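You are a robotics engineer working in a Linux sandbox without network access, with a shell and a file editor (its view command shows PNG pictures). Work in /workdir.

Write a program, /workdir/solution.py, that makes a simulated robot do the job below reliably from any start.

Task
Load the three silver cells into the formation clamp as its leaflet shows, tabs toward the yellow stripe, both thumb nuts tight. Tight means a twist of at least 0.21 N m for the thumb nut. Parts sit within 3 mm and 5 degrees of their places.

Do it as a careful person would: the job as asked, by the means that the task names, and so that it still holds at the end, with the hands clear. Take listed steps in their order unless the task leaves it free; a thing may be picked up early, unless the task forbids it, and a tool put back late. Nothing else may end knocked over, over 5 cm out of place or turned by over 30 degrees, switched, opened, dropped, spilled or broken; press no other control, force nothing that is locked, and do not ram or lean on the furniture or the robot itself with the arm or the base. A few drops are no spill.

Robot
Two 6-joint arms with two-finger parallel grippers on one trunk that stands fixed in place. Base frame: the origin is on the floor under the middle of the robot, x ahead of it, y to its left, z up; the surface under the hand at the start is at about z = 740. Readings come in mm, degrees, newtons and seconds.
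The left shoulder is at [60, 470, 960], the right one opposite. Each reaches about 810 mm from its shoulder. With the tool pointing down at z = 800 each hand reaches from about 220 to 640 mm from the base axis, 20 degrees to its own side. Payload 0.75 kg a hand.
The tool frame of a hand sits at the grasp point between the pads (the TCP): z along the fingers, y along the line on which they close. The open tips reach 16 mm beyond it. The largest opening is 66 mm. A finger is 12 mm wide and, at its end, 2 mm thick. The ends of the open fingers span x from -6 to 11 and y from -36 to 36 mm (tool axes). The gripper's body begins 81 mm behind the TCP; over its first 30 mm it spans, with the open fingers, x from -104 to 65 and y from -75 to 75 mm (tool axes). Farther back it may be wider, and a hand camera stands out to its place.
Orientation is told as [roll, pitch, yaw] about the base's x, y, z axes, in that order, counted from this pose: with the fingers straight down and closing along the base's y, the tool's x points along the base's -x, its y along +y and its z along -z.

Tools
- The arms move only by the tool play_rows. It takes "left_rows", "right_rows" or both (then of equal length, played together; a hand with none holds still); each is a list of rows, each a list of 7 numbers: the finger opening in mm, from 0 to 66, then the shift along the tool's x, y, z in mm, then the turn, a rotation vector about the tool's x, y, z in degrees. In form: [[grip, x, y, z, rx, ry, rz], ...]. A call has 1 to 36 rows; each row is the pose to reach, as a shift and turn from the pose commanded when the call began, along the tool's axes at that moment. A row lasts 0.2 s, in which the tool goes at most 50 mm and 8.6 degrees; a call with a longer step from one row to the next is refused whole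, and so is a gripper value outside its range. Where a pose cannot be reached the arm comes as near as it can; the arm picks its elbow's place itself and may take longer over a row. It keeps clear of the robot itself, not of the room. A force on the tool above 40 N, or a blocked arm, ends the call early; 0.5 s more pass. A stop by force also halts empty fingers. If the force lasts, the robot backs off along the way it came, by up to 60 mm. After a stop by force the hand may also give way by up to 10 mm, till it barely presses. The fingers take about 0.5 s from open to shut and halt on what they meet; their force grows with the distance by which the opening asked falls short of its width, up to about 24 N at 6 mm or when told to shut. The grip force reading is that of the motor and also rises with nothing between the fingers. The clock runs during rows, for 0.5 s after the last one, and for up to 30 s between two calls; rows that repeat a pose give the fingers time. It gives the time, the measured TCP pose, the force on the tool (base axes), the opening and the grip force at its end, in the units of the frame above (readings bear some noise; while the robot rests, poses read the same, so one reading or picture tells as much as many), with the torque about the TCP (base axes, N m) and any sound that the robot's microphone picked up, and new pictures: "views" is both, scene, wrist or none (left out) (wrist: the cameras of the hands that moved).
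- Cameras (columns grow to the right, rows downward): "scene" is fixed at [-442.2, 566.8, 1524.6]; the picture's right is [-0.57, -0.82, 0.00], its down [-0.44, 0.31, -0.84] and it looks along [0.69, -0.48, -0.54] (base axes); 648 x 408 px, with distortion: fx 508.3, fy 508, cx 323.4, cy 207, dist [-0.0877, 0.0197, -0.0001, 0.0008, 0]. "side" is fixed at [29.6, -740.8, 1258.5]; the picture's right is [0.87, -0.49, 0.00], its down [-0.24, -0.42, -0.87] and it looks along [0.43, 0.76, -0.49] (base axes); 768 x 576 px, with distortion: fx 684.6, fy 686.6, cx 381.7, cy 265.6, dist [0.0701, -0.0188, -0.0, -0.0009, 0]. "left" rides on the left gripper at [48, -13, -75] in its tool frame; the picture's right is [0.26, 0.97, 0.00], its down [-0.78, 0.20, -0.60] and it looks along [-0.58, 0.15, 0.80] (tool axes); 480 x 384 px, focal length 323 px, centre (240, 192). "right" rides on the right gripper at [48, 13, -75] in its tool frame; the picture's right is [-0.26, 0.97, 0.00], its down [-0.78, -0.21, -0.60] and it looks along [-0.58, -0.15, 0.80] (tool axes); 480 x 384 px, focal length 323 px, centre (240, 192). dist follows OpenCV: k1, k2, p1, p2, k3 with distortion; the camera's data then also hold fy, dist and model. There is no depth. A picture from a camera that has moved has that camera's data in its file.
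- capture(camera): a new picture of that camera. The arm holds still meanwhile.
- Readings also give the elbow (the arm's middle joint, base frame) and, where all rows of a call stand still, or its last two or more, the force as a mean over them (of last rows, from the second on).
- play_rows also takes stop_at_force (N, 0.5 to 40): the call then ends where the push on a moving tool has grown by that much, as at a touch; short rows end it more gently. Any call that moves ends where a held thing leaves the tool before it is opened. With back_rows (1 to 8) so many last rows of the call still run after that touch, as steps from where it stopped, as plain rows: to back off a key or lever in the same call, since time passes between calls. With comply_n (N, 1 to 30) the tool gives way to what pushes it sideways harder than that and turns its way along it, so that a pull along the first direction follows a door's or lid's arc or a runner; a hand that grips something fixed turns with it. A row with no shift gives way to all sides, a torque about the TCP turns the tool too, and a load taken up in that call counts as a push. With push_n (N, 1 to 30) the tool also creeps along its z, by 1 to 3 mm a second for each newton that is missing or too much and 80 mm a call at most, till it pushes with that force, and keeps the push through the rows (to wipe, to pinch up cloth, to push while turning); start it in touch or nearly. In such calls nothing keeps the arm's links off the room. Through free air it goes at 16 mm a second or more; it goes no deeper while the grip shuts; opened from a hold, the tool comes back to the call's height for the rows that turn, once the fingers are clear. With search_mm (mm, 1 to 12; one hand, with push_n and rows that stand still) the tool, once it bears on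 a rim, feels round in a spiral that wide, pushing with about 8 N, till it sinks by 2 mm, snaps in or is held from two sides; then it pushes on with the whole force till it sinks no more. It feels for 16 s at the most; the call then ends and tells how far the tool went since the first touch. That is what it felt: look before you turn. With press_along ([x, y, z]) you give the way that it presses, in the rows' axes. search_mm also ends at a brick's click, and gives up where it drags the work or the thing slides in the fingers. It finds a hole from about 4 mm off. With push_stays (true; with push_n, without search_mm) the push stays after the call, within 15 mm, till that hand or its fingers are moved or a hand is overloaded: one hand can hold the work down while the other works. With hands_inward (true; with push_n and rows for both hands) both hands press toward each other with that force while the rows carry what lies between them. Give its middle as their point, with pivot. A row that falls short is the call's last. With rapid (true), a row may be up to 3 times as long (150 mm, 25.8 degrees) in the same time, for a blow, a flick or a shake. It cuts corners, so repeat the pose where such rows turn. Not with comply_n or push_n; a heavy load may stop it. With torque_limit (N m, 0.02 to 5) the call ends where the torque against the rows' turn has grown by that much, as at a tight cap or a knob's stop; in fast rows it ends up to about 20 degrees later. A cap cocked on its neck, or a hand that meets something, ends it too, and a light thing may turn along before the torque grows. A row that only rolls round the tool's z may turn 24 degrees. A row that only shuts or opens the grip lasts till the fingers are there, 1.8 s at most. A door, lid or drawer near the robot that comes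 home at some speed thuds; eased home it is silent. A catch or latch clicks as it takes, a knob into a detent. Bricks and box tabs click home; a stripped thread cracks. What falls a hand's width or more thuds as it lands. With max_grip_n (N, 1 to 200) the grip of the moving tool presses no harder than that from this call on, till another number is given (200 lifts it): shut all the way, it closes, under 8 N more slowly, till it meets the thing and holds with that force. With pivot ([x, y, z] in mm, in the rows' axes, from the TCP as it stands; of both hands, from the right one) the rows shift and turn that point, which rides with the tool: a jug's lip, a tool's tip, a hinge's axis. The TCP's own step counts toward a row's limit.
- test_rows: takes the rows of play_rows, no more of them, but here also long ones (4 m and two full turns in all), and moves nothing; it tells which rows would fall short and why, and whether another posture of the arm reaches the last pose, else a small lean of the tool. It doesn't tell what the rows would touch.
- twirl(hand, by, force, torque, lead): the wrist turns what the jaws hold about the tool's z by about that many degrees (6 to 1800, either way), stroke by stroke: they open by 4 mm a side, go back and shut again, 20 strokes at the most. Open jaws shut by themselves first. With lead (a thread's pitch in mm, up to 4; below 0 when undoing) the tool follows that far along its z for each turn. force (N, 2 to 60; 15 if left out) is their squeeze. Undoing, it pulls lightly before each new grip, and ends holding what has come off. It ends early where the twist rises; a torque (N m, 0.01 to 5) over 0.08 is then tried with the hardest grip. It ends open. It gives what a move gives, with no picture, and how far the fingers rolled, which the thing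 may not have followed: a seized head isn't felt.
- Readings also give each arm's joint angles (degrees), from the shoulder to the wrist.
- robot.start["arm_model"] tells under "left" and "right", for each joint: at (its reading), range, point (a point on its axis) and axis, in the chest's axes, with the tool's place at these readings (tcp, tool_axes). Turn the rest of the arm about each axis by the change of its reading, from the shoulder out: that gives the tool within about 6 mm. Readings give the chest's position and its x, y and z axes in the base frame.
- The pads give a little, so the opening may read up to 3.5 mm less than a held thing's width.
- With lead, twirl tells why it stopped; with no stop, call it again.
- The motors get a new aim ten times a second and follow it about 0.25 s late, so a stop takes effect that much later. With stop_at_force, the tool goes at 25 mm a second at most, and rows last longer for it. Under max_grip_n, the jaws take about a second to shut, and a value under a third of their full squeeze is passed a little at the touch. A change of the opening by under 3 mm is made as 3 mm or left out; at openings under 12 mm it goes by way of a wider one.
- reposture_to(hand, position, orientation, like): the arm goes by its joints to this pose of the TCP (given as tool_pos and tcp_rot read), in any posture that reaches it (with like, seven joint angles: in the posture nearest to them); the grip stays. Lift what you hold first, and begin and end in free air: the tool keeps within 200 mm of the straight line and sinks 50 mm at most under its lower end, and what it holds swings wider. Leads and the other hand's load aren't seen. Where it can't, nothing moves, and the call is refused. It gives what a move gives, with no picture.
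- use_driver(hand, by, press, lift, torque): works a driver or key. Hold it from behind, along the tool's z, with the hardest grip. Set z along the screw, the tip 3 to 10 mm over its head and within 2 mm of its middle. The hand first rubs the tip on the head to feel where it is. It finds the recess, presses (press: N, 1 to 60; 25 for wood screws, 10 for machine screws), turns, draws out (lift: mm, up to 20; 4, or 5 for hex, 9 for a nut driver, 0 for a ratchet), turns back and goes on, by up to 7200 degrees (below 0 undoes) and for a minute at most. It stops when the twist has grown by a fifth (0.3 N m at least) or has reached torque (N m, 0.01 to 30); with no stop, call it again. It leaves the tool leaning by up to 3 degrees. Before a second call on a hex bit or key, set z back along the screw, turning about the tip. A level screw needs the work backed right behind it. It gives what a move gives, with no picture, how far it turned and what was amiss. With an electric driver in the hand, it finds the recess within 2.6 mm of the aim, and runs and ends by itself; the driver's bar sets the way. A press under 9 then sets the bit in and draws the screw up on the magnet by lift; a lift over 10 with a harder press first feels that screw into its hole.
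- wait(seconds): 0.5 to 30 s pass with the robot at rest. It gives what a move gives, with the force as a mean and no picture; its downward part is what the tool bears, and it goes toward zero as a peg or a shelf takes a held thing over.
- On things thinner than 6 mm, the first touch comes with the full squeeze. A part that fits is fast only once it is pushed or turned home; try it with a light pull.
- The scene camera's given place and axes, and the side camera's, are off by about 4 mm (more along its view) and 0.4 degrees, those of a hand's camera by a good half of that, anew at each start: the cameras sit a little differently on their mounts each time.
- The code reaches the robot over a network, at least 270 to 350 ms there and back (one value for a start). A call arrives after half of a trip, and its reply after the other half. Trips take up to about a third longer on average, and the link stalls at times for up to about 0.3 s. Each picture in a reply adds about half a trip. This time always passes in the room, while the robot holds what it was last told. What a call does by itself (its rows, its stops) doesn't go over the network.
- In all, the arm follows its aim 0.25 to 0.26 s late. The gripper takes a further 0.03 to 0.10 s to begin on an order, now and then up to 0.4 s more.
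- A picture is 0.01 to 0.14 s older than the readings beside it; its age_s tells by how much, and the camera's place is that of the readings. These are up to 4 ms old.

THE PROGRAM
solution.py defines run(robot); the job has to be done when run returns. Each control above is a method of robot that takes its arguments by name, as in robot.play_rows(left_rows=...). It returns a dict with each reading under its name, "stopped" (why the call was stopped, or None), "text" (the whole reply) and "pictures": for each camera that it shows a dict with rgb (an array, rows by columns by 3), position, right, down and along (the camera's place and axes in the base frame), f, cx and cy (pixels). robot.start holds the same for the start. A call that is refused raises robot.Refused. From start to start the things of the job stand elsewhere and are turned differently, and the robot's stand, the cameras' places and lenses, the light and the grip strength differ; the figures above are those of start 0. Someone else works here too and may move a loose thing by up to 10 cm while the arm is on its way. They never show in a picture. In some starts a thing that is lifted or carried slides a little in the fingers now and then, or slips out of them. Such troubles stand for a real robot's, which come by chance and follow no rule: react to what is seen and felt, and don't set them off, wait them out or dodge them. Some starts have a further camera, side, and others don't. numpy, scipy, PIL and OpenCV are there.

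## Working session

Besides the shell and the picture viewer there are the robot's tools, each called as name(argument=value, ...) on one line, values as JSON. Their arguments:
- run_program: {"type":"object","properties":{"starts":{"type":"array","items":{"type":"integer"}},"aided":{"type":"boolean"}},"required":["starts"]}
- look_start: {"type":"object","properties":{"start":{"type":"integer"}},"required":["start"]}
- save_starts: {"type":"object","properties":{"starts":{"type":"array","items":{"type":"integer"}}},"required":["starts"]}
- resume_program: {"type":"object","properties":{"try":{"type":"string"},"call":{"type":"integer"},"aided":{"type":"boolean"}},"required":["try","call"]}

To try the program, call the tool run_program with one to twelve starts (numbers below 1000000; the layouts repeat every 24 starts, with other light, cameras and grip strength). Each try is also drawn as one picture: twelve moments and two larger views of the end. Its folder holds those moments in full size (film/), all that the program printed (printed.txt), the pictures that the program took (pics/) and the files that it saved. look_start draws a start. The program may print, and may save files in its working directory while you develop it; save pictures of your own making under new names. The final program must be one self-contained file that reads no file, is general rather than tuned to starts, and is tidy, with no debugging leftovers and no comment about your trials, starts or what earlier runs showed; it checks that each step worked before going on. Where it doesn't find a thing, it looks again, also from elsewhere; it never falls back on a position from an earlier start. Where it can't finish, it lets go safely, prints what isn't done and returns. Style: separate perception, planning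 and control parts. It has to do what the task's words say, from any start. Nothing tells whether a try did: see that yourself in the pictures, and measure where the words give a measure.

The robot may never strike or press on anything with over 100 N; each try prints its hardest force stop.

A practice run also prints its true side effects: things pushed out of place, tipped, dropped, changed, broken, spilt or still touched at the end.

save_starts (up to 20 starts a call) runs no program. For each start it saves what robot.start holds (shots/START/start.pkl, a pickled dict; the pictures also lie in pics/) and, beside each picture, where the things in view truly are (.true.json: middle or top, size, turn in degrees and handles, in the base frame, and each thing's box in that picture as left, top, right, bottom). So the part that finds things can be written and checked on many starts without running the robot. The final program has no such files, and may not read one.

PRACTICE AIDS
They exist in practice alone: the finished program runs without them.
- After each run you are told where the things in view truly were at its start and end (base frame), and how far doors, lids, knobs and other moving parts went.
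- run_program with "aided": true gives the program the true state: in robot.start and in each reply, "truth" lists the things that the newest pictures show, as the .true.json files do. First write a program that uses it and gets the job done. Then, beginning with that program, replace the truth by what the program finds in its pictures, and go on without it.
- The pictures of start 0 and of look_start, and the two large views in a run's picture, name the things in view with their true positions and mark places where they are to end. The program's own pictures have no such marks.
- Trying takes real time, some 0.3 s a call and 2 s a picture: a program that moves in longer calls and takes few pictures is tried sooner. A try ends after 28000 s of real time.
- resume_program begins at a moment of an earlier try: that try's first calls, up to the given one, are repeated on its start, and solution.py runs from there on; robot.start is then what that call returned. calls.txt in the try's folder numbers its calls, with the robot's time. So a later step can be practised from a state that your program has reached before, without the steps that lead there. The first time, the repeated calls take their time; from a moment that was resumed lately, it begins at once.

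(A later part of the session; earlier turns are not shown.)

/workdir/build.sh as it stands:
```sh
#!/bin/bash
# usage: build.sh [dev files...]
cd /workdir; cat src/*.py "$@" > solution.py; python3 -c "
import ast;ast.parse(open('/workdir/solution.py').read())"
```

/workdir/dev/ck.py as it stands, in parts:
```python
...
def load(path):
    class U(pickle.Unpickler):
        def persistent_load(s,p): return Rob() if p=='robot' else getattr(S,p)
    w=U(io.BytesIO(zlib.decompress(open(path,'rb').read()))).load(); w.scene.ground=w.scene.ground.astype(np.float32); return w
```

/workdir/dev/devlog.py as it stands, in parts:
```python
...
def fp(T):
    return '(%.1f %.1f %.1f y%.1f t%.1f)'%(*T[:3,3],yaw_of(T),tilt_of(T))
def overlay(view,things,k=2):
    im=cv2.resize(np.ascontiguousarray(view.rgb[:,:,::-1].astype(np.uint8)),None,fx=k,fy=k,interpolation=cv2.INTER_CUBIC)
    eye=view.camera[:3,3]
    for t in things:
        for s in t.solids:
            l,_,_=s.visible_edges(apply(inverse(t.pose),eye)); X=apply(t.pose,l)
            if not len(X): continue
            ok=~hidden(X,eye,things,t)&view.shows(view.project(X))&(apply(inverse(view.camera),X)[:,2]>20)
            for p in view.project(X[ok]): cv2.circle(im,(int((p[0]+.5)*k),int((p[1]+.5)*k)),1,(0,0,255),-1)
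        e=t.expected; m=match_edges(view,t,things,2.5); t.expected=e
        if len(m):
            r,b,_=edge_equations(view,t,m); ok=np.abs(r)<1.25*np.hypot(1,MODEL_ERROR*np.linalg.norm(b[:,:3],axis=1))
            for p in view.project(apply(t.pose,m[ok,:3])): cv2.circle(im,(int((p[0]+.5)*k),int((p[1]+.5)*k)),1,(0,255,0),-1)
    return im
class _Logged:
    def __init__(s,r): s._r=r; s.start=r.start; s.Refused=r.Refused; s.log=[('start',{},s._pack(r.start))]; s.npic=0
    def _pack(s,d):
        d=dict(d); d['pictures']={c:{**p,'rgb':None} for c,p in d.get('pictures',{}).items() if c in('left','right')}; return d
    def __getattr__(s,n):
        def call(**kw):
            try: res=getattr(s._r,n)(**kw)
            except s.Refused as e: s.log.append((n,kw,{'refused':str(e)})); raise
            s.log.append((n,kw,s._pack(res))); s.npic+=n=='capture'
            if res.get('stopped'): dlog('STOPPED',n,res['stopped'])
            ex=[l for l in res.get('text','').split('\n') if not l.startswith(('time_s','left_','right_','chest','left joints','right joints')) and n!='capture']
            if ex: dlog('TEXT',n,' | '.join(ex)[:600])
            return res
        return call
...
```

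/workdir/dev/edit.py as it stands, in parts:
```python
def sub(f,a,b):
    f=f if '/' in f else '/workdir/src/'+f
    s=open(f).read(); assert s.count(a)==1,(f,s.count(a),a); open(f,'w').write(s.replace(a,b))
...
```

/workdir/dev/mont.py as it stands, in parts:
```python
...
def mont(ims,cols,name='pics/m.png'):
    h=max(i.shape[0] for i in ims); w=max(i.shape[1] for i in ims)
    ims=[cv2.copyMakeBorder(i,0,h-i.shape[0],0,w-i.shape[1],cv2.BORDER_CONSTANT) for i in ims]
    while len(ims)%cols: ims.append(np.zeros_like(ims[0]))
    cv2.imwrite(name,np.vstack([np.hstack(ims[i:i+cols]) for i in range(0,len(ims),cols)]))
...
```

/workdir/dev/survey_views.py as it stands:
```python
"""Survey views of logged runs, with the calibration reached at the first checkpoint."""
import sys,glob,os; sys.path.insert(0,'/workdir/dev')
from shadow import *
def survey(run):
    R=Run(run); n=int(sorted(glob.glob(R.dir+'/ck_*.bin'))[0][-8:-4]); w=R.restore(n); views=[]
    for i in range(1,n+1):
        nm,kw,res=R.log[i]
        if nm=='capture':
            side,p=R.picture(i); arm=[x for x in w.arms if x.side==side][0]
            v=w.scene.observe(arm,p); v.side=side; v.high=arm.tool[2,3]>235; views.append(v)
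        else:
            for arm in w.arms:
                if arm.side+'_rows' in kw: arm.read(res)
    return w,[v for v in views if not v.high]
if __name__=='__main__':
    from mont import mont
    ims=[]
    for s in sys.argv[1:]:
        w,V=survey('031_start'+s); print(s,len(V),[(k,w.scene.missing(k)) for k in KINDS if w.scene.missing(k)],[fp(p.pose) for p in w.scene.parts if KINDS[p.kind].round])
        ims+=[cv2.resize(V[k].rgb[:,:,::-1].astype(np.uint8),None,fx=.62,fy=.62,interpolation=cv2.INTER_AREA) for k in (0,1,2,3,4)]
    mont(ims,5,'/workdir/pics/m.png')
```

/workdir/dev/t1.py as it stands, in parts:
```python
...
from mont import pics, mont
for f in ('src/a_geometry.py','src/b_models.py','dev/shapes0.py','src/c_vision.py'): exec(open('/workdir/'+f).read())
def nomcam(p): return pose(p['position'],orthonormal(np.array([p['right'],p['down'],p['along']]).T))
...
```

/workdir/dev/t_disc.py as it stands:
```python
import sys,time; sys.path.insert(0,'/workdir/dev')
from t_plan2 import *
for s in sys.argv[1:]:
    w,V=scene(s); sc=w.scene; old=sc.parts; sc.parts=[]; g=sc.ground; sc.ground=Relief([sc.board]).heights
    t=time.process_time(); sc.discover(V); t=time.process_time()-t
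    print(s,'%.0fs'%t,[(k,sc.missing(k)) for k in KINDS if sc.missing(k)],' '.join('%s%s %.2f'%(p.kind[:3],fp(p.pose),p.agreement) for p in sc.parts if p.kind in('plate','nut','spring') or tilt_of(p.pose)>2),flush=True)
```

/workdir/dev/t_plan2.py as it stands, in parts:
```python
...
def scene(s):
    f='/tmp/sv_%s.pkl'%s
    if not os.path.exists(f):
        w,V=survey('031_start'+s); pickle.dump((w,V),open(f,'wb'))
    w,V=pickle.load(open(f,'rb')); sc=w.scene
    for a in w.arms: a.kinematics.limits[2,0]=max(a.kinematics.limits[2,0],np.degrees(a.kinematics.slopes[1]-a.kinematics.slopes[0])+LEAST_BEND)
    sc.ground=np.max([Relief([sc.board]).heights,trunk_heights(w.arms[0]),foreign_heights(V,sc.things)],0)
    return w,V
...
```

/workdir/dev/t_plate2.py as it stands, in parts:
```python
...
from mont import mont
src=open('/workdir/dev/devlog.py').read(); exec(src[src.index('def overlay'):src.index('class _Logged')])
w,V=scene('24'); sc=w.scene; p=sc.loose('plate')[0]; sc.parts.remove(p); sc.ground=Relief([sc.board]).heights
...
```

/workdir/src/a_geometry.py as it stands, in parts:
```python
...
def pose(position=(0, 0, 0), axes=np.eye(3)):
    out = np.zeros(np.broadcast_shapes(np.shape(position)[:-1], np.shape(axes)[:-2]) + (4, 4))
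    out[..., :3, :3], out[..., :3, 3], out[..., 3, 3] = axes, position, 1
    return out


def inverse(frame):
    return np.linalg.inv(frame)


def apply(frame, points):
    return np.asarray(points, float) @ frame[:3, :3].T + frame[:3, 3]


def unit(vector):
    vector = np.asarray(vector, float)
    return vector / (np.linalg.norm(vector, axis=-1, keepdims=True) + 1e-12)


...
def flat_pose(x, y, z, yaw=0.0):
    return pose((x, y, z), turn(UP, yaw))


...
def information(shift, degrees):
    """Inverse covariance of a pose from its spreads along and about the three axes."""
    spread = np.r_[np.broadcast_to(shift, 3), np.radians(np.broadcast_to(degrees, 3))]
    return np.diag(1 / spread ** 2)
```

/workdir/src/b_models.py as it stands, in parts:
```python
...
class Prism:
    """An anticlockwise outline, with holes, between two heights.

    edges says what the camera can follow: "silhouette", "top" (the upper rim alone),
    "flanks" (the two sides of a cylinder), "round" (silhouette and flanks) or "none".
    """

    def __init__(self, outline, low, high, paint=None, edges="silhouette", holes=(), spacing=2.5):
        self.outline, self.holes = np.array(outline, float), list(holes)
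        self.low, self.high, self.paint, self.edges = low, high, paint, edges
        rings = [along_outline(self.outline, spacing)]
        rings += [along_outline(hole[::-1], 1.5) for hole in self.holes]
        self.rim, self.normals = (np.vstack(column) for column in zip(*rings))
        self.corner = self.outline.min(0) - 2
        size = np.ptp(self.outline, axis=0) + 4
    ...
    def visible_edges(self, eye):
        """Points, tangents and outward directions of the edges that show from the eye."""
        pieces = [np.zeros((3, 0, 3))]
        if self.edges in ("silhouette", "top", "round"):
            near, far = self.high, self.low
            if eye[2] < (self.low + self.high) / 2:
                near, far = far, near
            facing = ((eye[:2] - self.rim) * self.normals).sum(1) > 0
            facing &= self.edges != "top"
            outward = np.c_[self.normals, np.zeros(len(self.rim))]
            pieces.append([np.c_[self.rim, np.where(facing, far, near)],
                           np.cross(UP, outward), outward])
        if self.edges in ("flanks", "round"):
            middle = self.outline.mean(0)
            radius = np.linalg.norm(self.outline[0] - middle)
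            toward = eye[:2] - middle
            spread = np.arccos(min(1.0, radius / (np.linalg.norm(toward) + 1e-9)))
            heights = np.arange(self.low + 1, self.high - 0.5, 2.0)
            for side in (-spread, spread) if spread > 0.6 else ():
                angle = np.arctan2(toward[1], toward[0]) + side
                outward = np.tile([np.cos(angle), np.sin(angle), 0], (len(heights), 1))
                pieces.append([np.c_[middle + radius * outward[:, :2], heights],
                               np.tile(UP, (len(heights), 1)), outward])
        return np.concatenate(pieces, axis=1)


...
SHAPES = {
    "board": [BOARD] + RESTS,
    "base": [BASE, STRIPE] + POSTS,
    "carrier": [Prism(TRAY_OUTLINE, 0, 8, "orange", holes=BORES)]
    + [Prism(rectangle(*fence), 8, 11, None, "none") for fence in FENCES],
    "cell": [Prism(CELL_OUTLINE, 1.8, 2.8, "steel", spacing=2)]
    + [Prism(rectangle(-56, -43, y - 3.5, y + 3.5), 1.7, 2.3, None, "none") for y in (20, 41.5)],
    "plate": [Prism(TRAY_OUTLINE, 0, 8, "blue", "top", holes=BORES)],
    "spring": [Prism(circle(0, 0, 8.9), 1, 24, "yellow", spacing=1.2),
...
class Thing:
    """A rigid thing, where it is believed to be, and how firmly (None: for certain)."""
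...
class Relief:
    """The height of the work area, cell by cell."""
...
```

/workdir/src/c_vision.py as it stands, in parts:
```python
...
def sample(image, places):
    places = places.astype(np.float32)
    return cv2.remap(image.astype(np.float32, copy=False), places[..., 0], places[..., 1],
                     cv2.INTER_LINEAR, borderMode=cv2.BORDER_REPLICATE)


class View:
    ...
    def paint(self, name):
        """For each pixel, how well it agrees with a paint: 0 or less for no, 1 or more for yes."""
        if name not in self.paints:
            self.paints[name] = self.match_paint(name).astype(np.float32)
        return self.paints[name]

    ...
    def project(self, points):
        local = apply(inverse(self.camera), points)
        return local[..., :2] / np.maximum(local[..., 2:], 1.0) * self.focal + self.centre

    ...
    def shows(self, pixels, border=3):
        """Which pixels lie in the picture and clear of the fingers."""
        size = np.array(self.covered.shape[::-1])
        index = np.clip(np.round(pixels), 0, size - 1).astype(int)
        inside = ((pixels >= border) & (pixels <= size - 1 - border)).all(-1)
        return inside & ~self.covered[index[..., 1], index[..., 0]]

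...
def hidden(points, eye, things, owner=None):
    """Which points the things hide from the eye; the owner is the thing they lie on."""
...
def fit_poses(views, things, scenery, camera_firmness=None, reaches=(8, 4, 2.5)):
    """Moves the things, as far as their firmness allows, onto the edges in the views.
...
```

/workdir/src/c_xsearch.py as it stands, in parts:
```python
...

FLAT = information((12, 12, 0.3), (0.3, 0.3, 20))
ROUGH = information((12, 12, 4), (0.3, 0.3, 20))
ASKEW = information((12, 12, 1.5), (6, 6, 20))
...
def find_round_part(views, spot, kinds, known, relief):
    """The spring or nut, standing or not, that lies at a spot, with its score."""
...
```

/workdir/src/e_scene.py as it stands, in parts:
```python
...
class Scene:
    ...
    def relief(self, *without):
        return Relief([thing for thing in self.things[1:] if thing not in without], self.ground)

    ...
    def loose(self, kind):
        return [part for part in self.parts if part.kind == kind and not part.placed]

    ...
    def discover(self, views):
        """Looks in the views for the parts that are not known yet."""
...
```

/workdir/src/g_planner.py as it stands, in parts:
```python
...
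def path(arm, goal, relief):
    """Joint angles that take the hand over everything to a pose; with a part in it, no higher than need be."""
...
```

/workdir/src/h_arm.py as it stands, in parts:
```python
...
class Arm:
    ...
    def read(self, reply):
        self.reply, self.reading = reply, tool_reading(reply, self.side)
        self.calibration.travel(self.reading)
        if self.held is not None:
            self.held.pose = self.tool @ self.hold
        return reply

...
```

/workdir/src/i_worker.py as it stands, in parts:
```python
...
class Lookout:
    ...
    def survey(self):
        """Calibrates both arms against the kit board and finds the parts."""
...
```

```bash
cd /workdir; cat dev/t_plate.py; grep -n -B1 -A8 'name == "blue"' bak/s2/c_vision.py | head -14; for s in 26 27 33; do awk '/=== plate/{f=1} /=== spring/{f=0} f' runs/031_start$s/log.txt | grep -E "look|held|SETB" | head -24 | cut -c1-170; echo; done
```

```text
sys_path=__import__('sys').path.insert(0,'/workdir/dev')
from shadow import *
for run,ck,close,rel in (('021_start11',199,212,244),('021_start12',245,252,262),('021_start1',None,None,None)):
    R=Run(run)
    L=open(R.dir+'/log.txt').read().split('\n'); i=[k for k,l in enumerate(L) if 'CKPT' in l and 'plate' in l][0]
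    num=lambda l:int(l[1:].split('/')[0]); ck=num(L[i]); g=[num(l) for l in L[i:] if 'set_grip' in l]; close,rel=g[0],g[1]
    if run=='021_start12': rel=263
    w=R.restore(ck); move=w.plan('plate',flat_pose(0,0,50)); part=move.part; arm=move.grasp.arm
    part.firmness=UNSURE
    R.feed(w,ck,close); arm.held,arm.hold=part,pinched(inverse(arm.tool)@part.pose,move.grasp); print(run,'picked at',fp(part.pose))
    R.feed(w,close,rel-1,lambda i,a,v:print(i,fp(part.pose),part.matched,part.expected,end=' | '))
    print()
47-            return ramp(red, 0.08, 0.36) * ramp(blue + 1.6 * red, -0.25, 0.0)
48:        if name == "blue":
49-            return ramp(blue - red, 0.85, 1.15) * lit
50-        if name == "yellow":
51-            return ramp(blue, -0.15, -0.6) * ramp(blue + 1.6 * red, 0.0, -0.25)
52-        if name == "black":
53-            return np.clip(0.3 - light, 0, 2.5) / 0.9 * ramp(np.hypot(red, blue), 0.5, 0.3) - 0.7
54-        warmth = cv2.GaussianBlur(red - blue, (0, 0), 0.8)
55-        if name == "steel":
56-            return np.clip(0.05 - warmth, 0, 0.2) / 0.09 * ramp(warmth, -0.45, -0.3) * lit - 0.85
[299/97 t0] look r (78 29 48) corr 0.3 -1.0 -0.1 bas 68/120 car 8/40 car 30/30 cel 63/64 pla 132/132 | bas(-0.8 -0.5 -0.5 y-0.1 t0.1) car(0.6 -0.8 39.6 y-0.1 t0.1) cel(0.
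[301/98 t0] look r (79 29 17) corr -0.2 -0.1 -0.1 bas 33/45 car 6/42 cel 16/22 pla 116/119 | bas(-0.8 -0.4 -0.5 y0.2 t0.0)
[308/99 t0]   held 81/88 change [0.2, 0.2, -0.2] [-0.2, 0.4, 0.2] open 53.4
[308/99 t0] look r (75 30 24) corr -0.2 -0.0 0.1 bas 30/33 car 6/37 cel 17/22 pla 81/88 | bas(-0.6 -0.4 -0.5 y0.4 t0.0) pla(111.5 0.1 22.0 y-0.2 t0.5)
[310/100 t0]   held 83/89 change [-0.1, -0.2, 0.3] [-0.0, -0.1, -0.1] open 53.4
[310/100 t0] look r (-37 28 126) corr -0.3 -0.3 0.4 boa 34/34 bas 48/62 bar 89/103 pla 83/89 | bas(-0.5 -0.6 -0.5 y0.3 t0.0) pla(-0.6 -1.3 123.4 y0.4 t0.7)
[312/101 t0]   held 83/89 change [0.0, 0.0, -0.0] [-0.0, 0.0, -0.0] open 53.4
[312/101 t0] look r (-37 30 112) corr 0.0 0.3 -0.2 boa 33/33 bas 38/50 bar 88/100 pla 83/89 | bas(-0.3 -0.9 -0.5 y0.3 t0.0) pla(-0.7 0.1 109.6 y0.4 t0.2)
[314/102 t0]   held 77/89 change [0.0, -0.0, -0.1] [-0.1, 0.2, -0.0] open 53.4
[314/102 t0] look r (-37 30 100) corr -0.0 0.0 -0.0 boa 33/33 bas 30/39 bar 48/57 pla 77/89 | bas(-0.3 -0.9 -0.5 y0.1 t0.0) pla(-1.3 -0.2 98.1 y0.0 t0.5)
[318/103 t0]   held 73/74 change [0.2, -0.0, -0.4] [-0.2, 0.3, -0.1] open 53.4
[318/103 t0] look r (-37 29 83) corr -0.0 -0.1 -0.2 boa 32/32 bas 29/34 bar 48/57 pla 73/74 | bas(-0.3 -0.4 -0.4 y0.0 t0.0) pla(-0.9 -0.4 82.3 y0.0 t1.2)
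[320/104 t0]   held 74/76 change [0.1, 0.0, -0.1] [-0.1, -0.0, -0.1] open 53.4
[320/104 t0] look r (-37 30 63) corr -0.1 0.0 -0.1 boa 31/31 bas 19/19 bar 47/56 pla 74/76 | pla(-0.8 -0.4 61.6 y0.1 t0.8)
[322/105 t0]   held 73/78 change [-0.1, 0.0, 0.1] [0.2, -0.1, 0.1] open 53.4
[322/105 t0] look r (-37 30 54) corr 0.1 -0.1 -0.1 boa 31/31 bas 16/16 bar 47/56 pla 73/78 | pla(-0.5 -0.4 52.4 y-0.1 t0.3)
[326/106 t0] look r (-36 28 86) corr 0.0 -0.1 0.1 boa 38/38 bas 84/111 bar 55/64 pla 103/111 | bas(-0.1 0.0 -0.4 y-0.0 t0.1)

[287/104 t0] look r (109 -10 49) corr 0.2 -0.1 -0.4 bas 14/28 pla 174/174 | 
[289/105 t0] look r (112 -9 19) corr -0.1 -0.0 -0.1 pla 144/144 | 
[292/105 t645] !!! SETBACK the fingers did not get down beside the plate
[296/106 t0] look r (113 -10 50) corr 0.1 0.0 0.2 bas 13/24 pla 179/179 | 
[298/107 t0] look r (113 -71 48) corr -0.2 -0.1 0.5 bas 8/32 car 2/24 pla 110/119 | 
[300/108 t0] look r (113 -70 17) corr -0.1 -0.0 -0.2 pla 80/85 | 
[307/109 t0]   held 58/63 change [3.2, 0.7, 2.2] [-0.7, -0.0, 0.4] open 31.8
[307/109 t0] look r (113 -69 30) corr -0.1 0.0 0.1 bas 15/19 car 0/16 pla 58/63 | pla(124.3 2.7 25.0 y-9.0 t0.7)
[309/110 t0]   held 56/63 change [0.3, 0.2, -0.2] [-0.5, 0.4, -0.1] open 31.8
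[309/110 t0] look r (-106 -82 28) corr -0.2 0.3 -0.8 bas 39/39 bar 29/44 pla 56/63 | bas(0.1 -0.8 -0.2 y0.3 t0.2) pla(-104.7 -10.0 23.2 y-0.8 t1.5)
[317/111 t0] look r (-108 -81 58) corr -0.1 -1.0 0.1 bas 45/45 bar 69/82 pla 121/126 | bas(0.6 -0.8 -0.2 y0.4 t0.2)
[319/112 t0] look r (-110 -26 44) corr 0.0 -0.0 -0.1 bas 36/36 bar 48/48 pla 145/145 | bas(0.5 -0.8 -0.2 y0.4 t0.2)
[321/113 t0] look r (-109 -23 15) corr -0.1 -0.0 -0.2 bas 28/29 bar 16/16 pla 137/143 | bas(0.5 -0.8 -0.2 y0.4 t0.2)
[325/113 t700] STOPPED play_rows stopped in row 6 (right hand): the held thing left the tool; the commanded pose is now the measured one
[325/113 t700] TEXT play_rows stopped in row 6 (right hand): the held thing left the tool; the commanded pose is now the measured one
[325/113 t700] !!! SETBACK something slipped out of the right hand
[328/114 t0] look r (-106 -19 77) corr 0.0 -0.4 -0.2 bas 42/44 car 23/33 bar 63/63 spr 21/24 | bas(0.6 -0.8 -0.1 y0.3 t0.2)
[330/115 t0] look r (-109 -24 46) corr 0.1 0.2 -0.4 bas 36/37 bar 54/54 pla 159/159 | bas(0.6 -0.8 -0.1 y0.4 t0.2)
[332/116 t0] look r (-109 -25 16) corr -0.0 0.0 0.0 bas 29/29 bar 22/22 pla 148/150 | bas(0.4 -0.8 -0.1 y0.4 t0.2)
[337/117 t0]   held 98/102 change [0.9, -0.1, 0.2] [0.1, -0.0, 0.3] open 32.6
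[337/117 t0] look r (-108 -25 28) corr -0.1 0.0 -0.1 bas 39/39 bar 40/40 pla 98/102 | bas(0.4 -0.8 -0.1 y0.4 t0.2) pla(-108.4 -14.0 24.6 y-0.4 t0.5)
[339/118 t0]   held 97/102 change [0.1, -0.0, -0.1] [0.0, 0.1, -0.0] open 32.6
[339/118 t0] look r (-2 -14 122) corr 0.2 -0.1 0.0 bar 26/26 pla 97/102 | pla(-2.0 -2.7 119.0 y0.4 t0.5)
[341/119 t0]   held 98/102 change [-0.0, -0.0, 0.0] [0.0, -0.0, -0.0] open 32.6

[297/96 t0] look r (110 -12 44) corr 0.6 0.0 0.0 bas 14/26 car 1/16 pla 160/166 | 
[299/97 t0] look r (110 -11 18) corr 0.2 0.0 0.3 pla 138/139 | 
[308/98 t0]   held 75/104 change [3.8, -1.1, 1.5] [2.5, 0.8, -1.0] open 32.7
[308/98 t0] look r (107 -10 24) corr 0.2 0.0 0.1 pla 75/104 | pla(109.9 3.3 19.3 y-14.1 t1.2)
[310/99 t0]   held 93/104 change [0.1, 0.1, 0.2] [0.3, -0.3, 0.4] open 32.7
[310/99 t0] look r (2 -12 132) corr 0.0 -0.2 0.3 boa 22/22 bas 17/21 bar 27/34 pla 93/104 | pla(1.3 1.2 126.8 y-0.1 t0.2)
[312/100 t0]   held 92/104 change [-0.0, -0.0, -0.0] [-0.0, 0.1, -0.0] open 32.7
[312/100 t0] look r (0 -13 116) corr 0.1 0.1 -0.1 bas 21/30 bar 32/40 pla 92/104 | pla(-0.1 0.7 110.7 y0.1 t0.1)
[314/101 t0]   held 76/87 change [1.2, 0.4, -0.1] [-1.9, 5.3, 0.2] open 32.5
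[314/101 t0] look r (1 -14 102) corr 0.0 -0.1 -0.1 bas 25/36 bar 38/46 pla 76/87 | pla(0.9 -0.2 97.7 y-1.4 t5.3)
[316/102 t0]   held 90/103 change [0.3, 0.2, -0.6] [-0.5, 0.6, -0.1] open 32.5
[316/102 t0] look r (-0 -15 122) corr 0.0 -0.1 0.1 bas 22/35 bar 30/36 pla 90/103 | pla(-0.1 -1.1 118.7 y-1.5 t5.8)
[318/103 t0]   held 86/103 change [-0.2, -0.2, 0.3] [-0.1, -0.2, -0.2] open 32.5
[318/103 t0] look r (-2 -16 115) corr 0.1 -0.1 -0.1 bas 11/18 bar 36/37 pla 86/103 | pla(-2.4 -2.1 109.4 y-0.2 t0.4)
[321/104 t0]   held 87/103 change [-0.0, -0.0, -0.1] [-0.1, -0.1, -0.1] open 32.5
[321/104 t0] look r (-0 -14 101) corr 0.0 -0.1 -0.1 bas 22/29 bar 41/50 pla 87/103 | pla(-0.8 -0.1 96.4 y0.2 t0.5)
[323/105 t0]   held 83/94 change [-0.0, -0.0, 0.1] [0.1, -0.0, 0.1] open 32.5
[323/105 t0] look r (0 -13 93) corr -0.1 -0.0 0.0 bas 28/35 bar 42/51 pla 83/94 | bas(-0.3 -0.7 -0.3 y-0.0 t0.1) pla(-0.3 0.6 88.0 y-0.1 t0.2)
[325/106 t0]   held 77/90 change [-0.0, 0.0, -0.1] [-0.2, 0.1, -0.1] open 32.5
[325/106 t0] look r (-0 -14 98) corr 0.1 -0.1 0.0 bas 25/34 bar 42/51 pla 77/90 | pla(-0.6 -0.7 93.1 y-0.1 t0.2)
[327/107 t0]   held 76/87 change [-0.1, -0.0, 0.2] [0.1, -0.7, 0.1] open 32.5
[327/107 t0] look r (-0 -14 93) corr -0.0 -0.0 -0.0 bas 29/38 bar 42/51 pla 76/87 | bas(-0.4 -0.6 -0.3 y-0.0 t0.1) pla(-0.7 -0.8 88.1 y-0.4 t0.3)
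[329/108 t0]   held 76/90 change [0.1, 0.0, -0.0] [0.1, -0.0, 0.1] open 32.5
[329/108 t0] look r (-0 -14 98) corr -0.0 0.1 0.0 bas 26/36 bar 41/50 pla 76/90 | bas(-0.4 -0.7 -0.3 y-0.0 t0.1) pla(-0.7 -0.4 93.2 y-0.2 t0.1)
```

```bash
cd /workdir; python3 - <<'E'
import cv2,sys
sys.path.insert(0,'dev')
from mont import mont
L=[('33',96),('33',98),('33',104),('27',108),('27',117),('26',105)]
mont([cv2.resize(cv2.imread('runs/031_start%s/ov_%03d.jpg'%x),None,fx=.62,fy=.62,interpolation=cv2.INTER_AREA) for x in L],3,'pics/m.png')
E
```

```text
(no output)
```

View /workdir/pics/m.png

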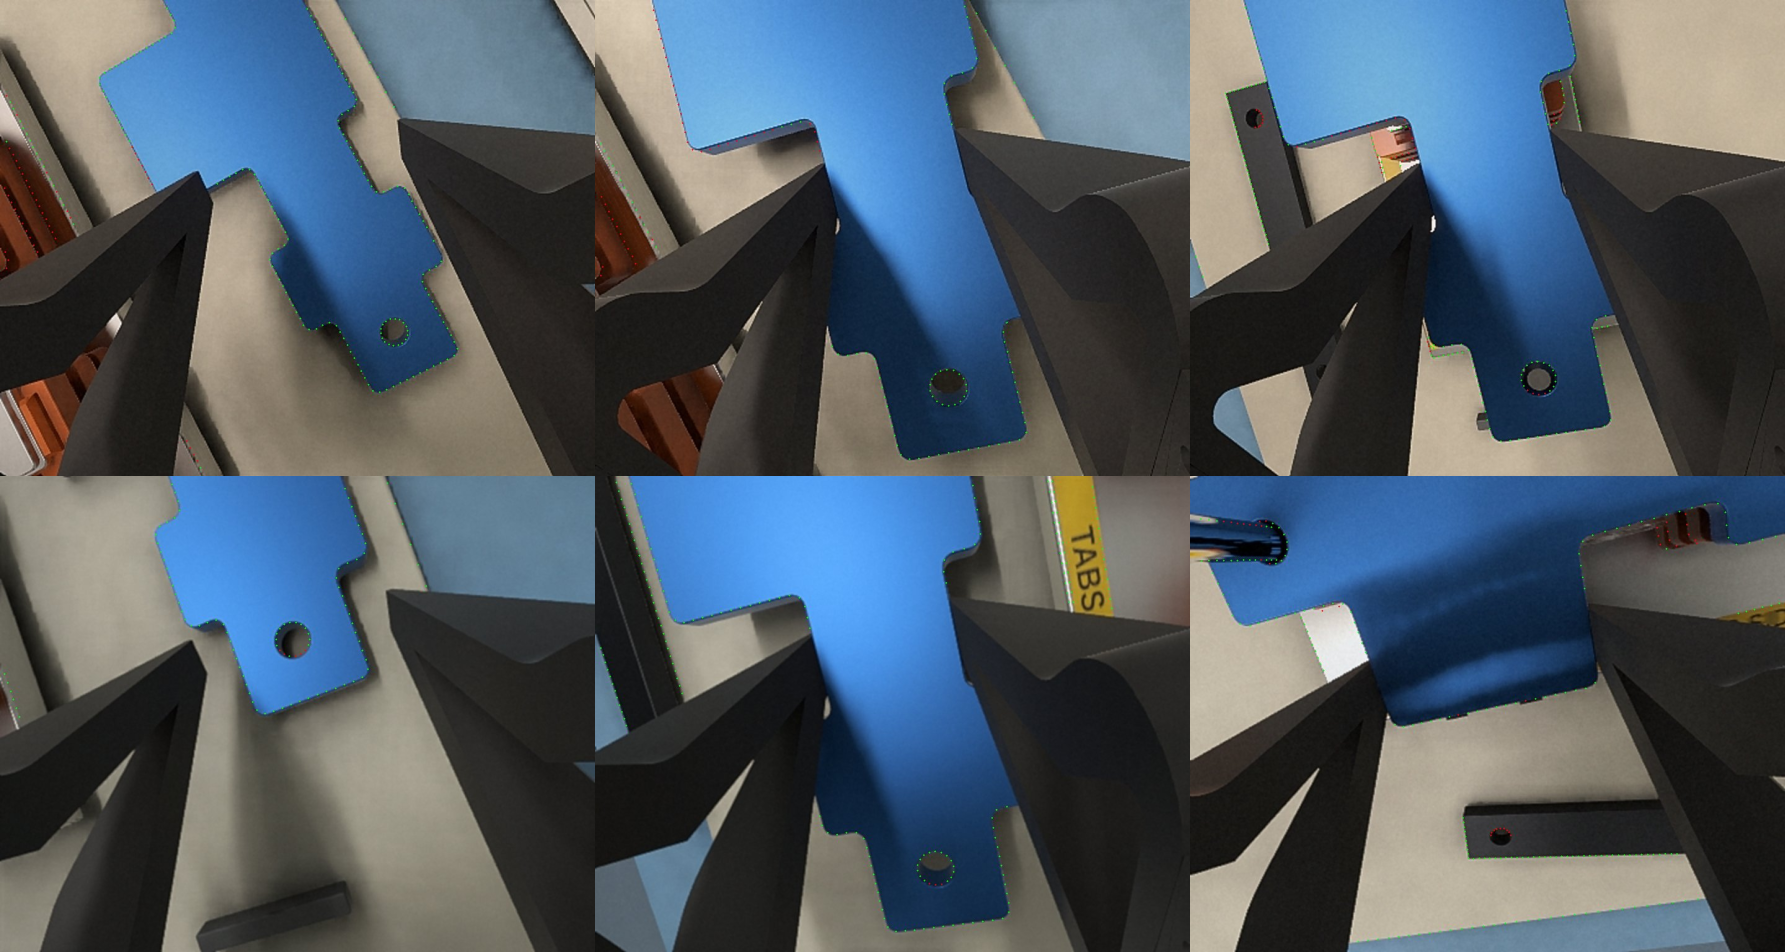

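```bash
cd /workdir; cat > dev/t_plate4.py <<'E'
import sys,time; sys.path.insert(0,'/workdir/dev')
from t_plan2 import *
P=SHAPES['plate'][0]; D=[]
for s in sys.argv[1:]:
    w,V=scene(s); sc=w.scene; p=sc.loose('plate')[0]; sc.parts.remove(p)
    P.edges='silhouette'; t=Thing('plate',flat_pose(112,0,0),FLAT); fit_poses(V,[t],sc.things+[t],reaches=(12,6,4,2.5)); lv=t.pose
    for v in V:
        eye=apply(inverse(lv),v.camera[:3,3]); c=(unit(eye-np.c_[P.rim,0*P.rim[:,0]])[:,:2]*P.normals).sum(1)
        X=apply(lv,np.c_[P.rim,4+0*P.rim[:,0]]); px=v.project(X); 
        X2=apply(lv,np.c_[P.rim+P.normals*.8,0*P.rim[:,0]])
        ok=v.shows(px)&~hidden(X2,v.camera[:3,3],sc.things+[t],t)&(c>0)
        if ok.any(): D.append(np.c_[c[ok],sample(v.paint('blue'),px[None,ok])[0],np.linalg.norm(X[ok]-v.camera[:3,3],axis=1)])
D=np.vstack(D)
for a in np.arange(0,.9,.08):
    m=(D[:,0]>a)&(D[:,0]<a+.08)
    if m.sum(): print('%.2f'%a,m.sum(),np.percentile(D[m,1],[20,50,80]).round(2),D[m,2].mean().round())
E
python3 dev/t_plate4.py 24 25 26 27 28 29 30 31 32 33 34 35
```

```text
0.00 160 [0. 0. 0.] 442.0
0.08 96 [0.   0.   0.07] 460.0
0.16 18 [0. 0. 0.] 530.0
0.24 80 [0.   0.   0.02] 436.0
0.32 674 [0.   0.02 0.13] 505.0
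0.40 471 [0.06 0.26 0.51] 486.0
0.48 161 [0.17 0.59 0.79] 464.0
0.56 227 [0.31 0.57 0.78] 462.0
0.64 252 [0.55 0.73 0.9 ] 451.0
0.72 1164 [0.79 0.92 1.  ] 442.0
0.80 117 [0.56 0.81 0.97] 498.0
```

```bash
cd /workdir; cat dev/edit.py; python3 - <<'E'
import sys; sys.path.insert(0,'dev')
from edit import *
sub('b_models.py','''    edges says what the camera can follow: "silhouette", "top" (the upper rim alone),
    "flanks" (the two sides of a cylinder), "round" (silhouette and flanks) or "none".
    """
''','''    edges says what the camera can follow: "silhouette", "top" (the upper rim alone), "glossy" (the
    silhouette less the walls seen aslant, which act as mirrors), "flanks" (the two sides of a
    cylinder), "round" (silhouette and flanks) or "none".
    """
    LEAST_FACING = {"silhouette": 0, "round": 0, "glossy": 0.5, "top": 1}
''')
sub('b_models.py','''        if self.edges in ("silhouette", "top", "round"):
''','''        if self.edges in self.LEAST_FACING:
''')
sub('b_models.py','''            facing = ((eye[:2] - self.rim) * self.normals).sum(1) > 0
            facing &= self.edges != "top"
            outward = np.c_[self.normals, np.zeros(len(self.rim))]
''','''            outward = np.insert(self.normals, 2, 0, 1)
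            facing = (unit(eye - np.insert(self.rim, 2, near, 1)) * outward).sum(1) > self.LEAST_FACING[self.edges]
''')
sub('b_models.py','"blue", "top", holes','"blue", "glossy", holes')
sub('c_xsearch.py','''FLAT = information((12, 12, 0.3), (0.3, 0.3, 20))
ROUGH = information((12, 12, 4), (0.3, 0.3, 20))''','''FLAT = information((12, 12, 0.15), (0.1, 0.1, 20))
ROUGH = information((12, 12, 4), (0.01, 0.01, 20))''')
E
./build.sh; (python3 dev/t_disc.py 24 25 26 27 28 29 > /tmp/a.txt &  python3 dev/t_disc.py 30 31 32 33 34 35 > /tmp/b.txt; wait); cat /tmp/a.txt /tmp/b.txt
```

```text
def sub(f,a,b):
    f=f if '/' in f else '/workdir/src/'+f
    s=open(f).read(); assert s.count(a)==1,(f,s.count(a),a); open(f,'w').write(s.replace(a,b))
def between(f,a,b,new):
    """replace from the start of a up to (not including) b (None: end of file)"""
    f=f if '/' in f else '/workdir/src/'+f
    s=open(f).read(); assert s.count(a)==1,(f,s.count(a),a); i=s.index(a); j=len(s) if b is None else s.index(b,i+1); open(f,'w').write(s[:i]+new+s[j:])
24 18s [] pla(112.3 -0.3 0.1 y0.1 t0.0) 0.76 spr(-223.3 -32.6 0.6 y89.0 t90.0) 1.00 spr(-83.1 -388.0 -9.0 y13.6 t0.0) 0.93 nut(144.2 -257.6 -0.0 y-8.0 t0.0) 0.96 nut(34.9 -324.2 -7.8 y-55.2 t37.6) 0.76
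25 19s [] pla(112.0 -0.5 0.2 y-0.0 t0.0) 0.80 spr(-190.3 -295.9 -1.0 y14.0 t0.0) 0.98 spr(-86.5 -89.7 -1.0 y-27.3 t0.0) 0.96 nut(-80.6 -314.1 -0.2 y-67.4 t0.0) 0.94 nut(70.6 -259.5 -0.0 y-10.2 t0.0) 0.94
26 26s [] pla(112.1 -0.5 0.1 y0.1 t0.0) 0.77 spr(-203.2 -282.0 -9.0 y34.3 t0.0) 0.96 nut(-29.6 -278.7 -0.2 y-52.4 t0.0) 0.93 spr(-89.0 -373.8 -9.0 y14.2 t0.0) 0.92 nut(129.2 -267.6 -0.0 y-2.8 t0.0) 0.95
27 22s [] pla(112.2 0.1 0.1 y-0.0 t0.1) 0.79 bar(-194.0 21.1 -2.6 y0.4 t23.2) 0.88 spr(-10.1 -330.8 -8.9 y-10.9 t0.0) 0.95 nut(-87.6 -302.0 -0.2 y-63.1 t0.0) 0.96 spr(-203.9 -190.1 -8.9 y11.7 t0.0) 0.91 nut(34.7 -265.7 -0.1 y-57.2 t0.0) 0.93
28 21s [] pla(112.2 -0.2 0.1 y0.2 t0.1) 0.78 spr(-206.2 -147.8 -9.0 y11.0 t0.0) 0.99 spr(149.9 -200.8 -1.0 y-31.7 t0.0) 1.00 nut(57.7 -267.5 -0.1 y-9.1 t0.0) 0.92 nut(60.7 -335.0 -8.0 y4.1 t0.0) 0.89
29 22s [] pla(112.2 -0.2 0.1 y0.0 t0.1) 0.76 spr(-178.1 -299.3 -1.0 y-22.4 t0.0) 0.97 nut(-43.4 -285.0 -0.1 y-47.2 t0.0) 0.99 spr(100.9 -350.4 -9.0 y13.6 t0.0) 0.89 nut(151.1 -226.0 -0.7 y-37.9 t48.4) 0.62
30 20s [] pla(112.0 -0.1 0.1 y0.1 t0.1) 0.76 spr(-87.4 -2.1 -1.0 y4.0 t0.0) 0.99 nut(-130.0 -307.1 -0.3 y-63.2 t0.0) 0.95 spr(4.1 -269.0 -0.9 y-32.8 t0.0) 0.88 nut(12.6 -315.1 -0.2 y-74.6 t0.0) 0.92
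31 20s [] pla(112.2 -0.2 0.1 y0.1 t0.1) 0.79 spr(-155.0 -310.4 -1.0 y0.5 t0.0) 0.97 spr(-13.5 -335.2 -8.9 y15.7 t0.0) 0.93 nut(-99.7 -53.6 -0.1 y-0.7 t0.0) 0.97 nut(139.4 -392.4 -8.0 y-13.2 t0.0) 0.95
32 23s [] pla(112.0 0.1 0.1 y0.0 t0.1) 0.79 nut(96.9 -308.5 -0.1 y-53.8 t0.0) 0.92 spr(-206.2 -4.1 -9.0 y-17.8 t0.0) 0.98 spr(158.5 -213.5 1.6 y107.6 t90.7) 0.94 nut(154.7 -293.8 -4.8 y-56.9 t42.9) 0.47
33 22s [] pla(112.4 -0.5 0.2 y0.1 t0.0) 0.79 spr(-105.6 -253.7 -1.0 y-24.9 t0.0) 0.97 nut(144.7 -210.3 -0.0 y-53.7 t0.0) 0.96 nut(-1.2 -313.0 -0.1 y-61.0 t0.0) 0.93 spr(-222.8 -250.7 0.6 y88.0 t90.0) 0.86
34 21s [] pla(112.3 -0.3 0.1 y0.1 t0.1) 0.79 spr(-205.3 -231.0 -9.0 y7.1 t0.0) 0.98 spr(-134.5 -303.2 -0.9 y37.3 t0.0) 0.97 nut(48.8 -291.4 -0.1 y-70.5 t0.0) 0.90 nut(-65.7 -321.8 -2.2 y-6.1 t46.8) 0.79
35 20s [] pla(112.1 -0.0 0.1 y-0.0 t0.1) 0.77 spr(-151.0 -310.2 -1.0 y6.0 t0.0) 0.97 spr(-87.3 -86.8 -1.0 y-23.7 t0.0) 0.92 nut(-16.6 -305.9 -0.1 y-74.7 t0.0) 0.90 nut(108.9 -313.1 -0.1 y-67.1 t0.0) 0.93
```

```bash
cd /workdir; python3 - <<'E'
import json,glob,numpy as np
for s in range(24):
    T={}
    for f in sorted(glob.glob('shots/%d/pics/*.true.json'%s)):
        d=json.load(open(f)); d=d['things'] if isinstance(d,dict) else d
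        for t in d: T[t['name']]=t
    if s==0: print({k:v for k,v in T.items() if 'nut' in k or 'base' in k}); print(list(T))
E
```

```text
{'thumb nut': {'name': 'thumb nut', 'centre': [629.0, -287.0, 755.0], 'size': [30.0, 30.0, 14.0], 'yaw': 179.0, 'tilt': 0, 'foot_top_z': [748.0, 762.0], 'box': [611, 338, 638, 358]}, 'clamp base': {'name': 'clamp base', 'centre': [471.0, -30.0, 800.0], 'size': [190.0, 96.0, 104.0], 'yaw': -90.0, 'tilt': 0, 'foot_top_z': [748.0, 852.0], 'box': [347, 205, 473, 332]}}
['cell carrier', 'bare pouch cell', 'pressure plate', 'die spring', 'bridge bar', 'thumb nut', 'clamp base', 'clamp kit board']
```

```bash
cd /workdir; cat > dev/t_crop.py <<'E'
import sys,time; sys.path.insert(0,'/workdir/dev')
from t_plan2 import *
from mont import mont
src=open('/workdir/dev/devlog.py').read(); exec(src[src.index('def overlay'):src.index('class _Logged')])
ims=[]
for s,spot in (('29',(151,-226,5)),('32',(154,-294,3)),('34',(-66,-322,3))):
    w,V=scene(s); sc=w.scene; spot=np.array(spot,float); sc.parts=[p for p in sc.parts if np.linalg.norm(p.pose[:3,3]-spot)>20]; sc.ground=Relief([sc.board]).heights
    score,th=find_round_part(V,spot,['nut'],sc.things,sc.relief()); print(s,score,fp(th.pose)); n=0
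    for v in sorted(V,key=lambda v:np.linalg.norm(v.camera[:3,3]-spot)):
        c=v.project(spot)
        if v.shows(c) and n<5:
            n+=1; im=overlay(v,sc.things+[th],6); x,y=(c*6).astype(int); im=cv2.copyMakeBorder(im,400,400,400,400,0); ims.append(im[y+400-150:y+400+150,x+400-150:x+400+150])
    ims+=[np.zeros((300,300,3),np.uint8)]*(5-n)
mont(ims,5,'/workdir/pics/m.png')
E
python3 dev/t_crop.py
```

```text
29 0.661316492586792 (151.2 -225.9 -0.8 y-87.6 t48.5)
32 0.5263861944673724 (154.8 -293.8 -4.6 y-63.1 t42.1)
34 0.714734177779208 (-65.7 -321.8 -2.1 y-14.0 t46.9)
```

View /workdir/pics/m.png

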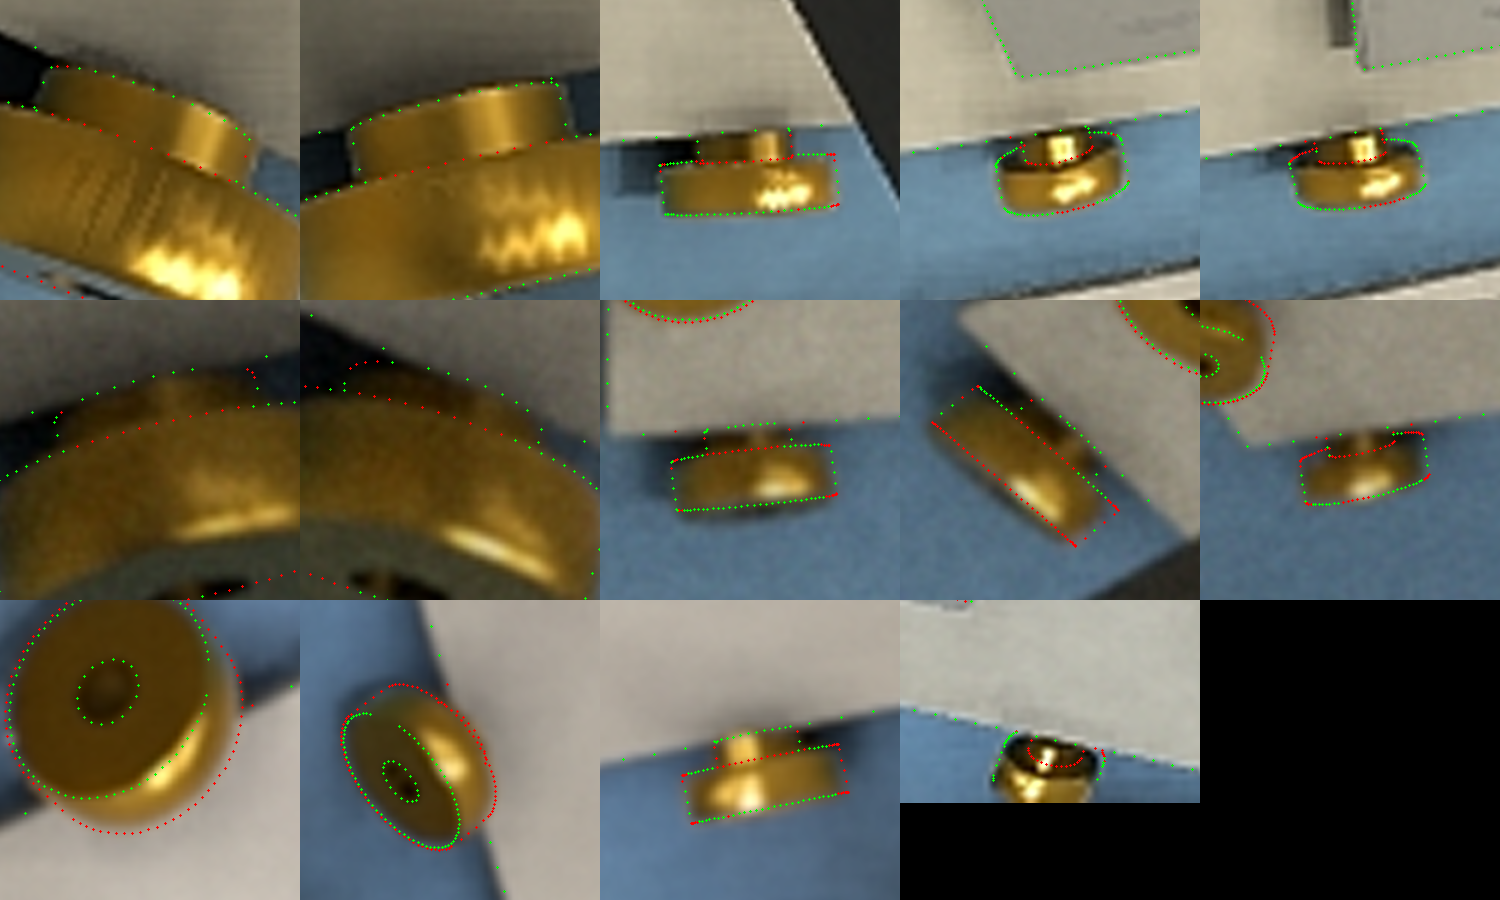

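```bash
cd /workdir; python3 - <<'E'
import sys; sys.path.insert(0,'dev')
from edit import *
sub('dev/t_plan2.py',"w,V=survey('031_start'+s); pickle.dump","w,V=survey('031_start'+s); w.scene.parts=[]; w.scene.ground=Relief([w.scene.board]).heights; w.scene.discover(V); pickle.dump")
E
rm /tmp/sv_*.pkl; (python3 dev/t_plan2.py 24 25 26 27 28 29 > /tmp/a.txt &  python3 dev/t_plan2.py 30 31 32 33 34 35 > /tmp/b.txt; wait); cat /tmp/a.txt /tmp/b.txt
```

```text
24 14s ca:[6]Ll20 ce:[3]R16 ca:[6]Ll20 ce:[3]R16 ca:[7]Ll16 ce:[3]R16 pl:[18]R40s9 sp:[20]R33>48s12+L16 sp:NONE!!['(-83.1 -388.0 -9.0 y-15.5 t0.0)'] ba:[3]R16 nu:[11]R8+L16 nu:[13]R20>44s12+R4
25 15s ca:[6]L0+R8 ce:[2]R8 ca:[8]L16+R8 ce:[2]R8 ca:[11]Ll24+R8 ce:[3]R12 pl:[20]R36s16 sp:[4]R16 sp:[0]R0 ba:[2]R12 nu:[10]R20 nu:[1]R12
26 16s ca:[6]L0+R0 ce:[1]R0 ca:[6]L4+R0 ce:[1]R0 ca:[8]Ll12+R0 ce:[1]R0 pl:[7]Rl12 sp:[2]R16 sp:NONE!!['(-89.0 -373.8 -8.9 y14.9 t0.0)'] ba:[1]R0 nu:[4]R12 nu:[0]R0
27 17s ca:[6]Ll24 ce:[4]R16 ca:[6]Ll24 ce:[4]R20 ca:[8]L0+R20 ce:[4]R20 pl:[27]Re36s8+R20 sp:[6]R32 sp:[4]R16 ba:[19]R42>40s9 nu:[10]R0+L16 nu:[1]R8
28 17s ca:[5]L0+R4 ce:[1]R4 ca:[6]L12+R4 ce:[1]R4 ca:[6]L0+R4 ce:[1]R4 pl:[11]R32s8 sp:[3]R16 sp:[2]R8 ba:[1]R8 nu:[9]R20 nu:[3]R16
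29 14s ca:[6]Ll24 ce:[3]R16 ca:[6]Ll24 ce:[3]R16 ca:[7]L0+R16 ce:[3]R16 pl:[19]R36s16 sp:[6]R32 sp:[1]R8 ba:[4]R20 nu:[10]R0+L16 nu:[14]R17>40s24+R4
30 14s ca:[7]L0+R8 ce:[1]R0 ca:[7]L0+R4 ce:[1]R0 ca:[8]Ll0+R8 ce:[1]R0 pl:[4]R16 sp:[1]R8 sp:[1]R0 ba:[1]R0 nu:[3]R12 nu:[1]R8
31 16s ca:[5]L0+R8 ce:[1]R8 ca:[6]L0+R8 ce:[1]R8 ca:[8]L12+R8 ce:[1]R8 pl:[12]R36s8 sp:[4]R24 sp:[5]R24 ba:[2]R8 nu:[10]R20 nu:[1]R0
32 14s ca:[6]Ll20 ce:[3]R16 ca:[9]L0+R20 ce:[3]R16 ca:[14]L20+Ll20 ce:[3]R16 pl:[20]R36s16 sp:[3]L16 sp:[18]R29>48s12+R8 ba:[4]R20 nu:[10]R0+L16 nu:[11]R9>28s24+R4
33 16s ca:[7]L0+R8 ce:[2]R12 ca:[8]L16+R12 ce:[2]R12 ca:[11]Ll24+R12 ce:[4]R12 pl:[20]R36s16 sp:[4]R24 sp:[18]R33>48s12+R0 ba:[2]R12 nu:[11]R20 nu:[3]R16
34 7s ca:[5]Ll20 ce:[3]R16 ca:[5]Ll20 ce:[3]R16 ca:[5]Ll16 ce:[3]R16 pl:[19]R36s16 sp:[6]R32 sp:[0]R8 ba:[4]R20 nu:[9]R0+L12 nu:[13]R18>40s24+R4
35 11s ca:[6]Ll20 ce:[3]R16 ca:[6]Ll20 ce:[3]R16 ca:[9]L0+Rl20 ce:[3]R16 pl:[19]R36s16 sp:[6]R32 sp:[1]R8 ba:[4]R20 nu:[10]R0+L16 nu:[1]R12
```

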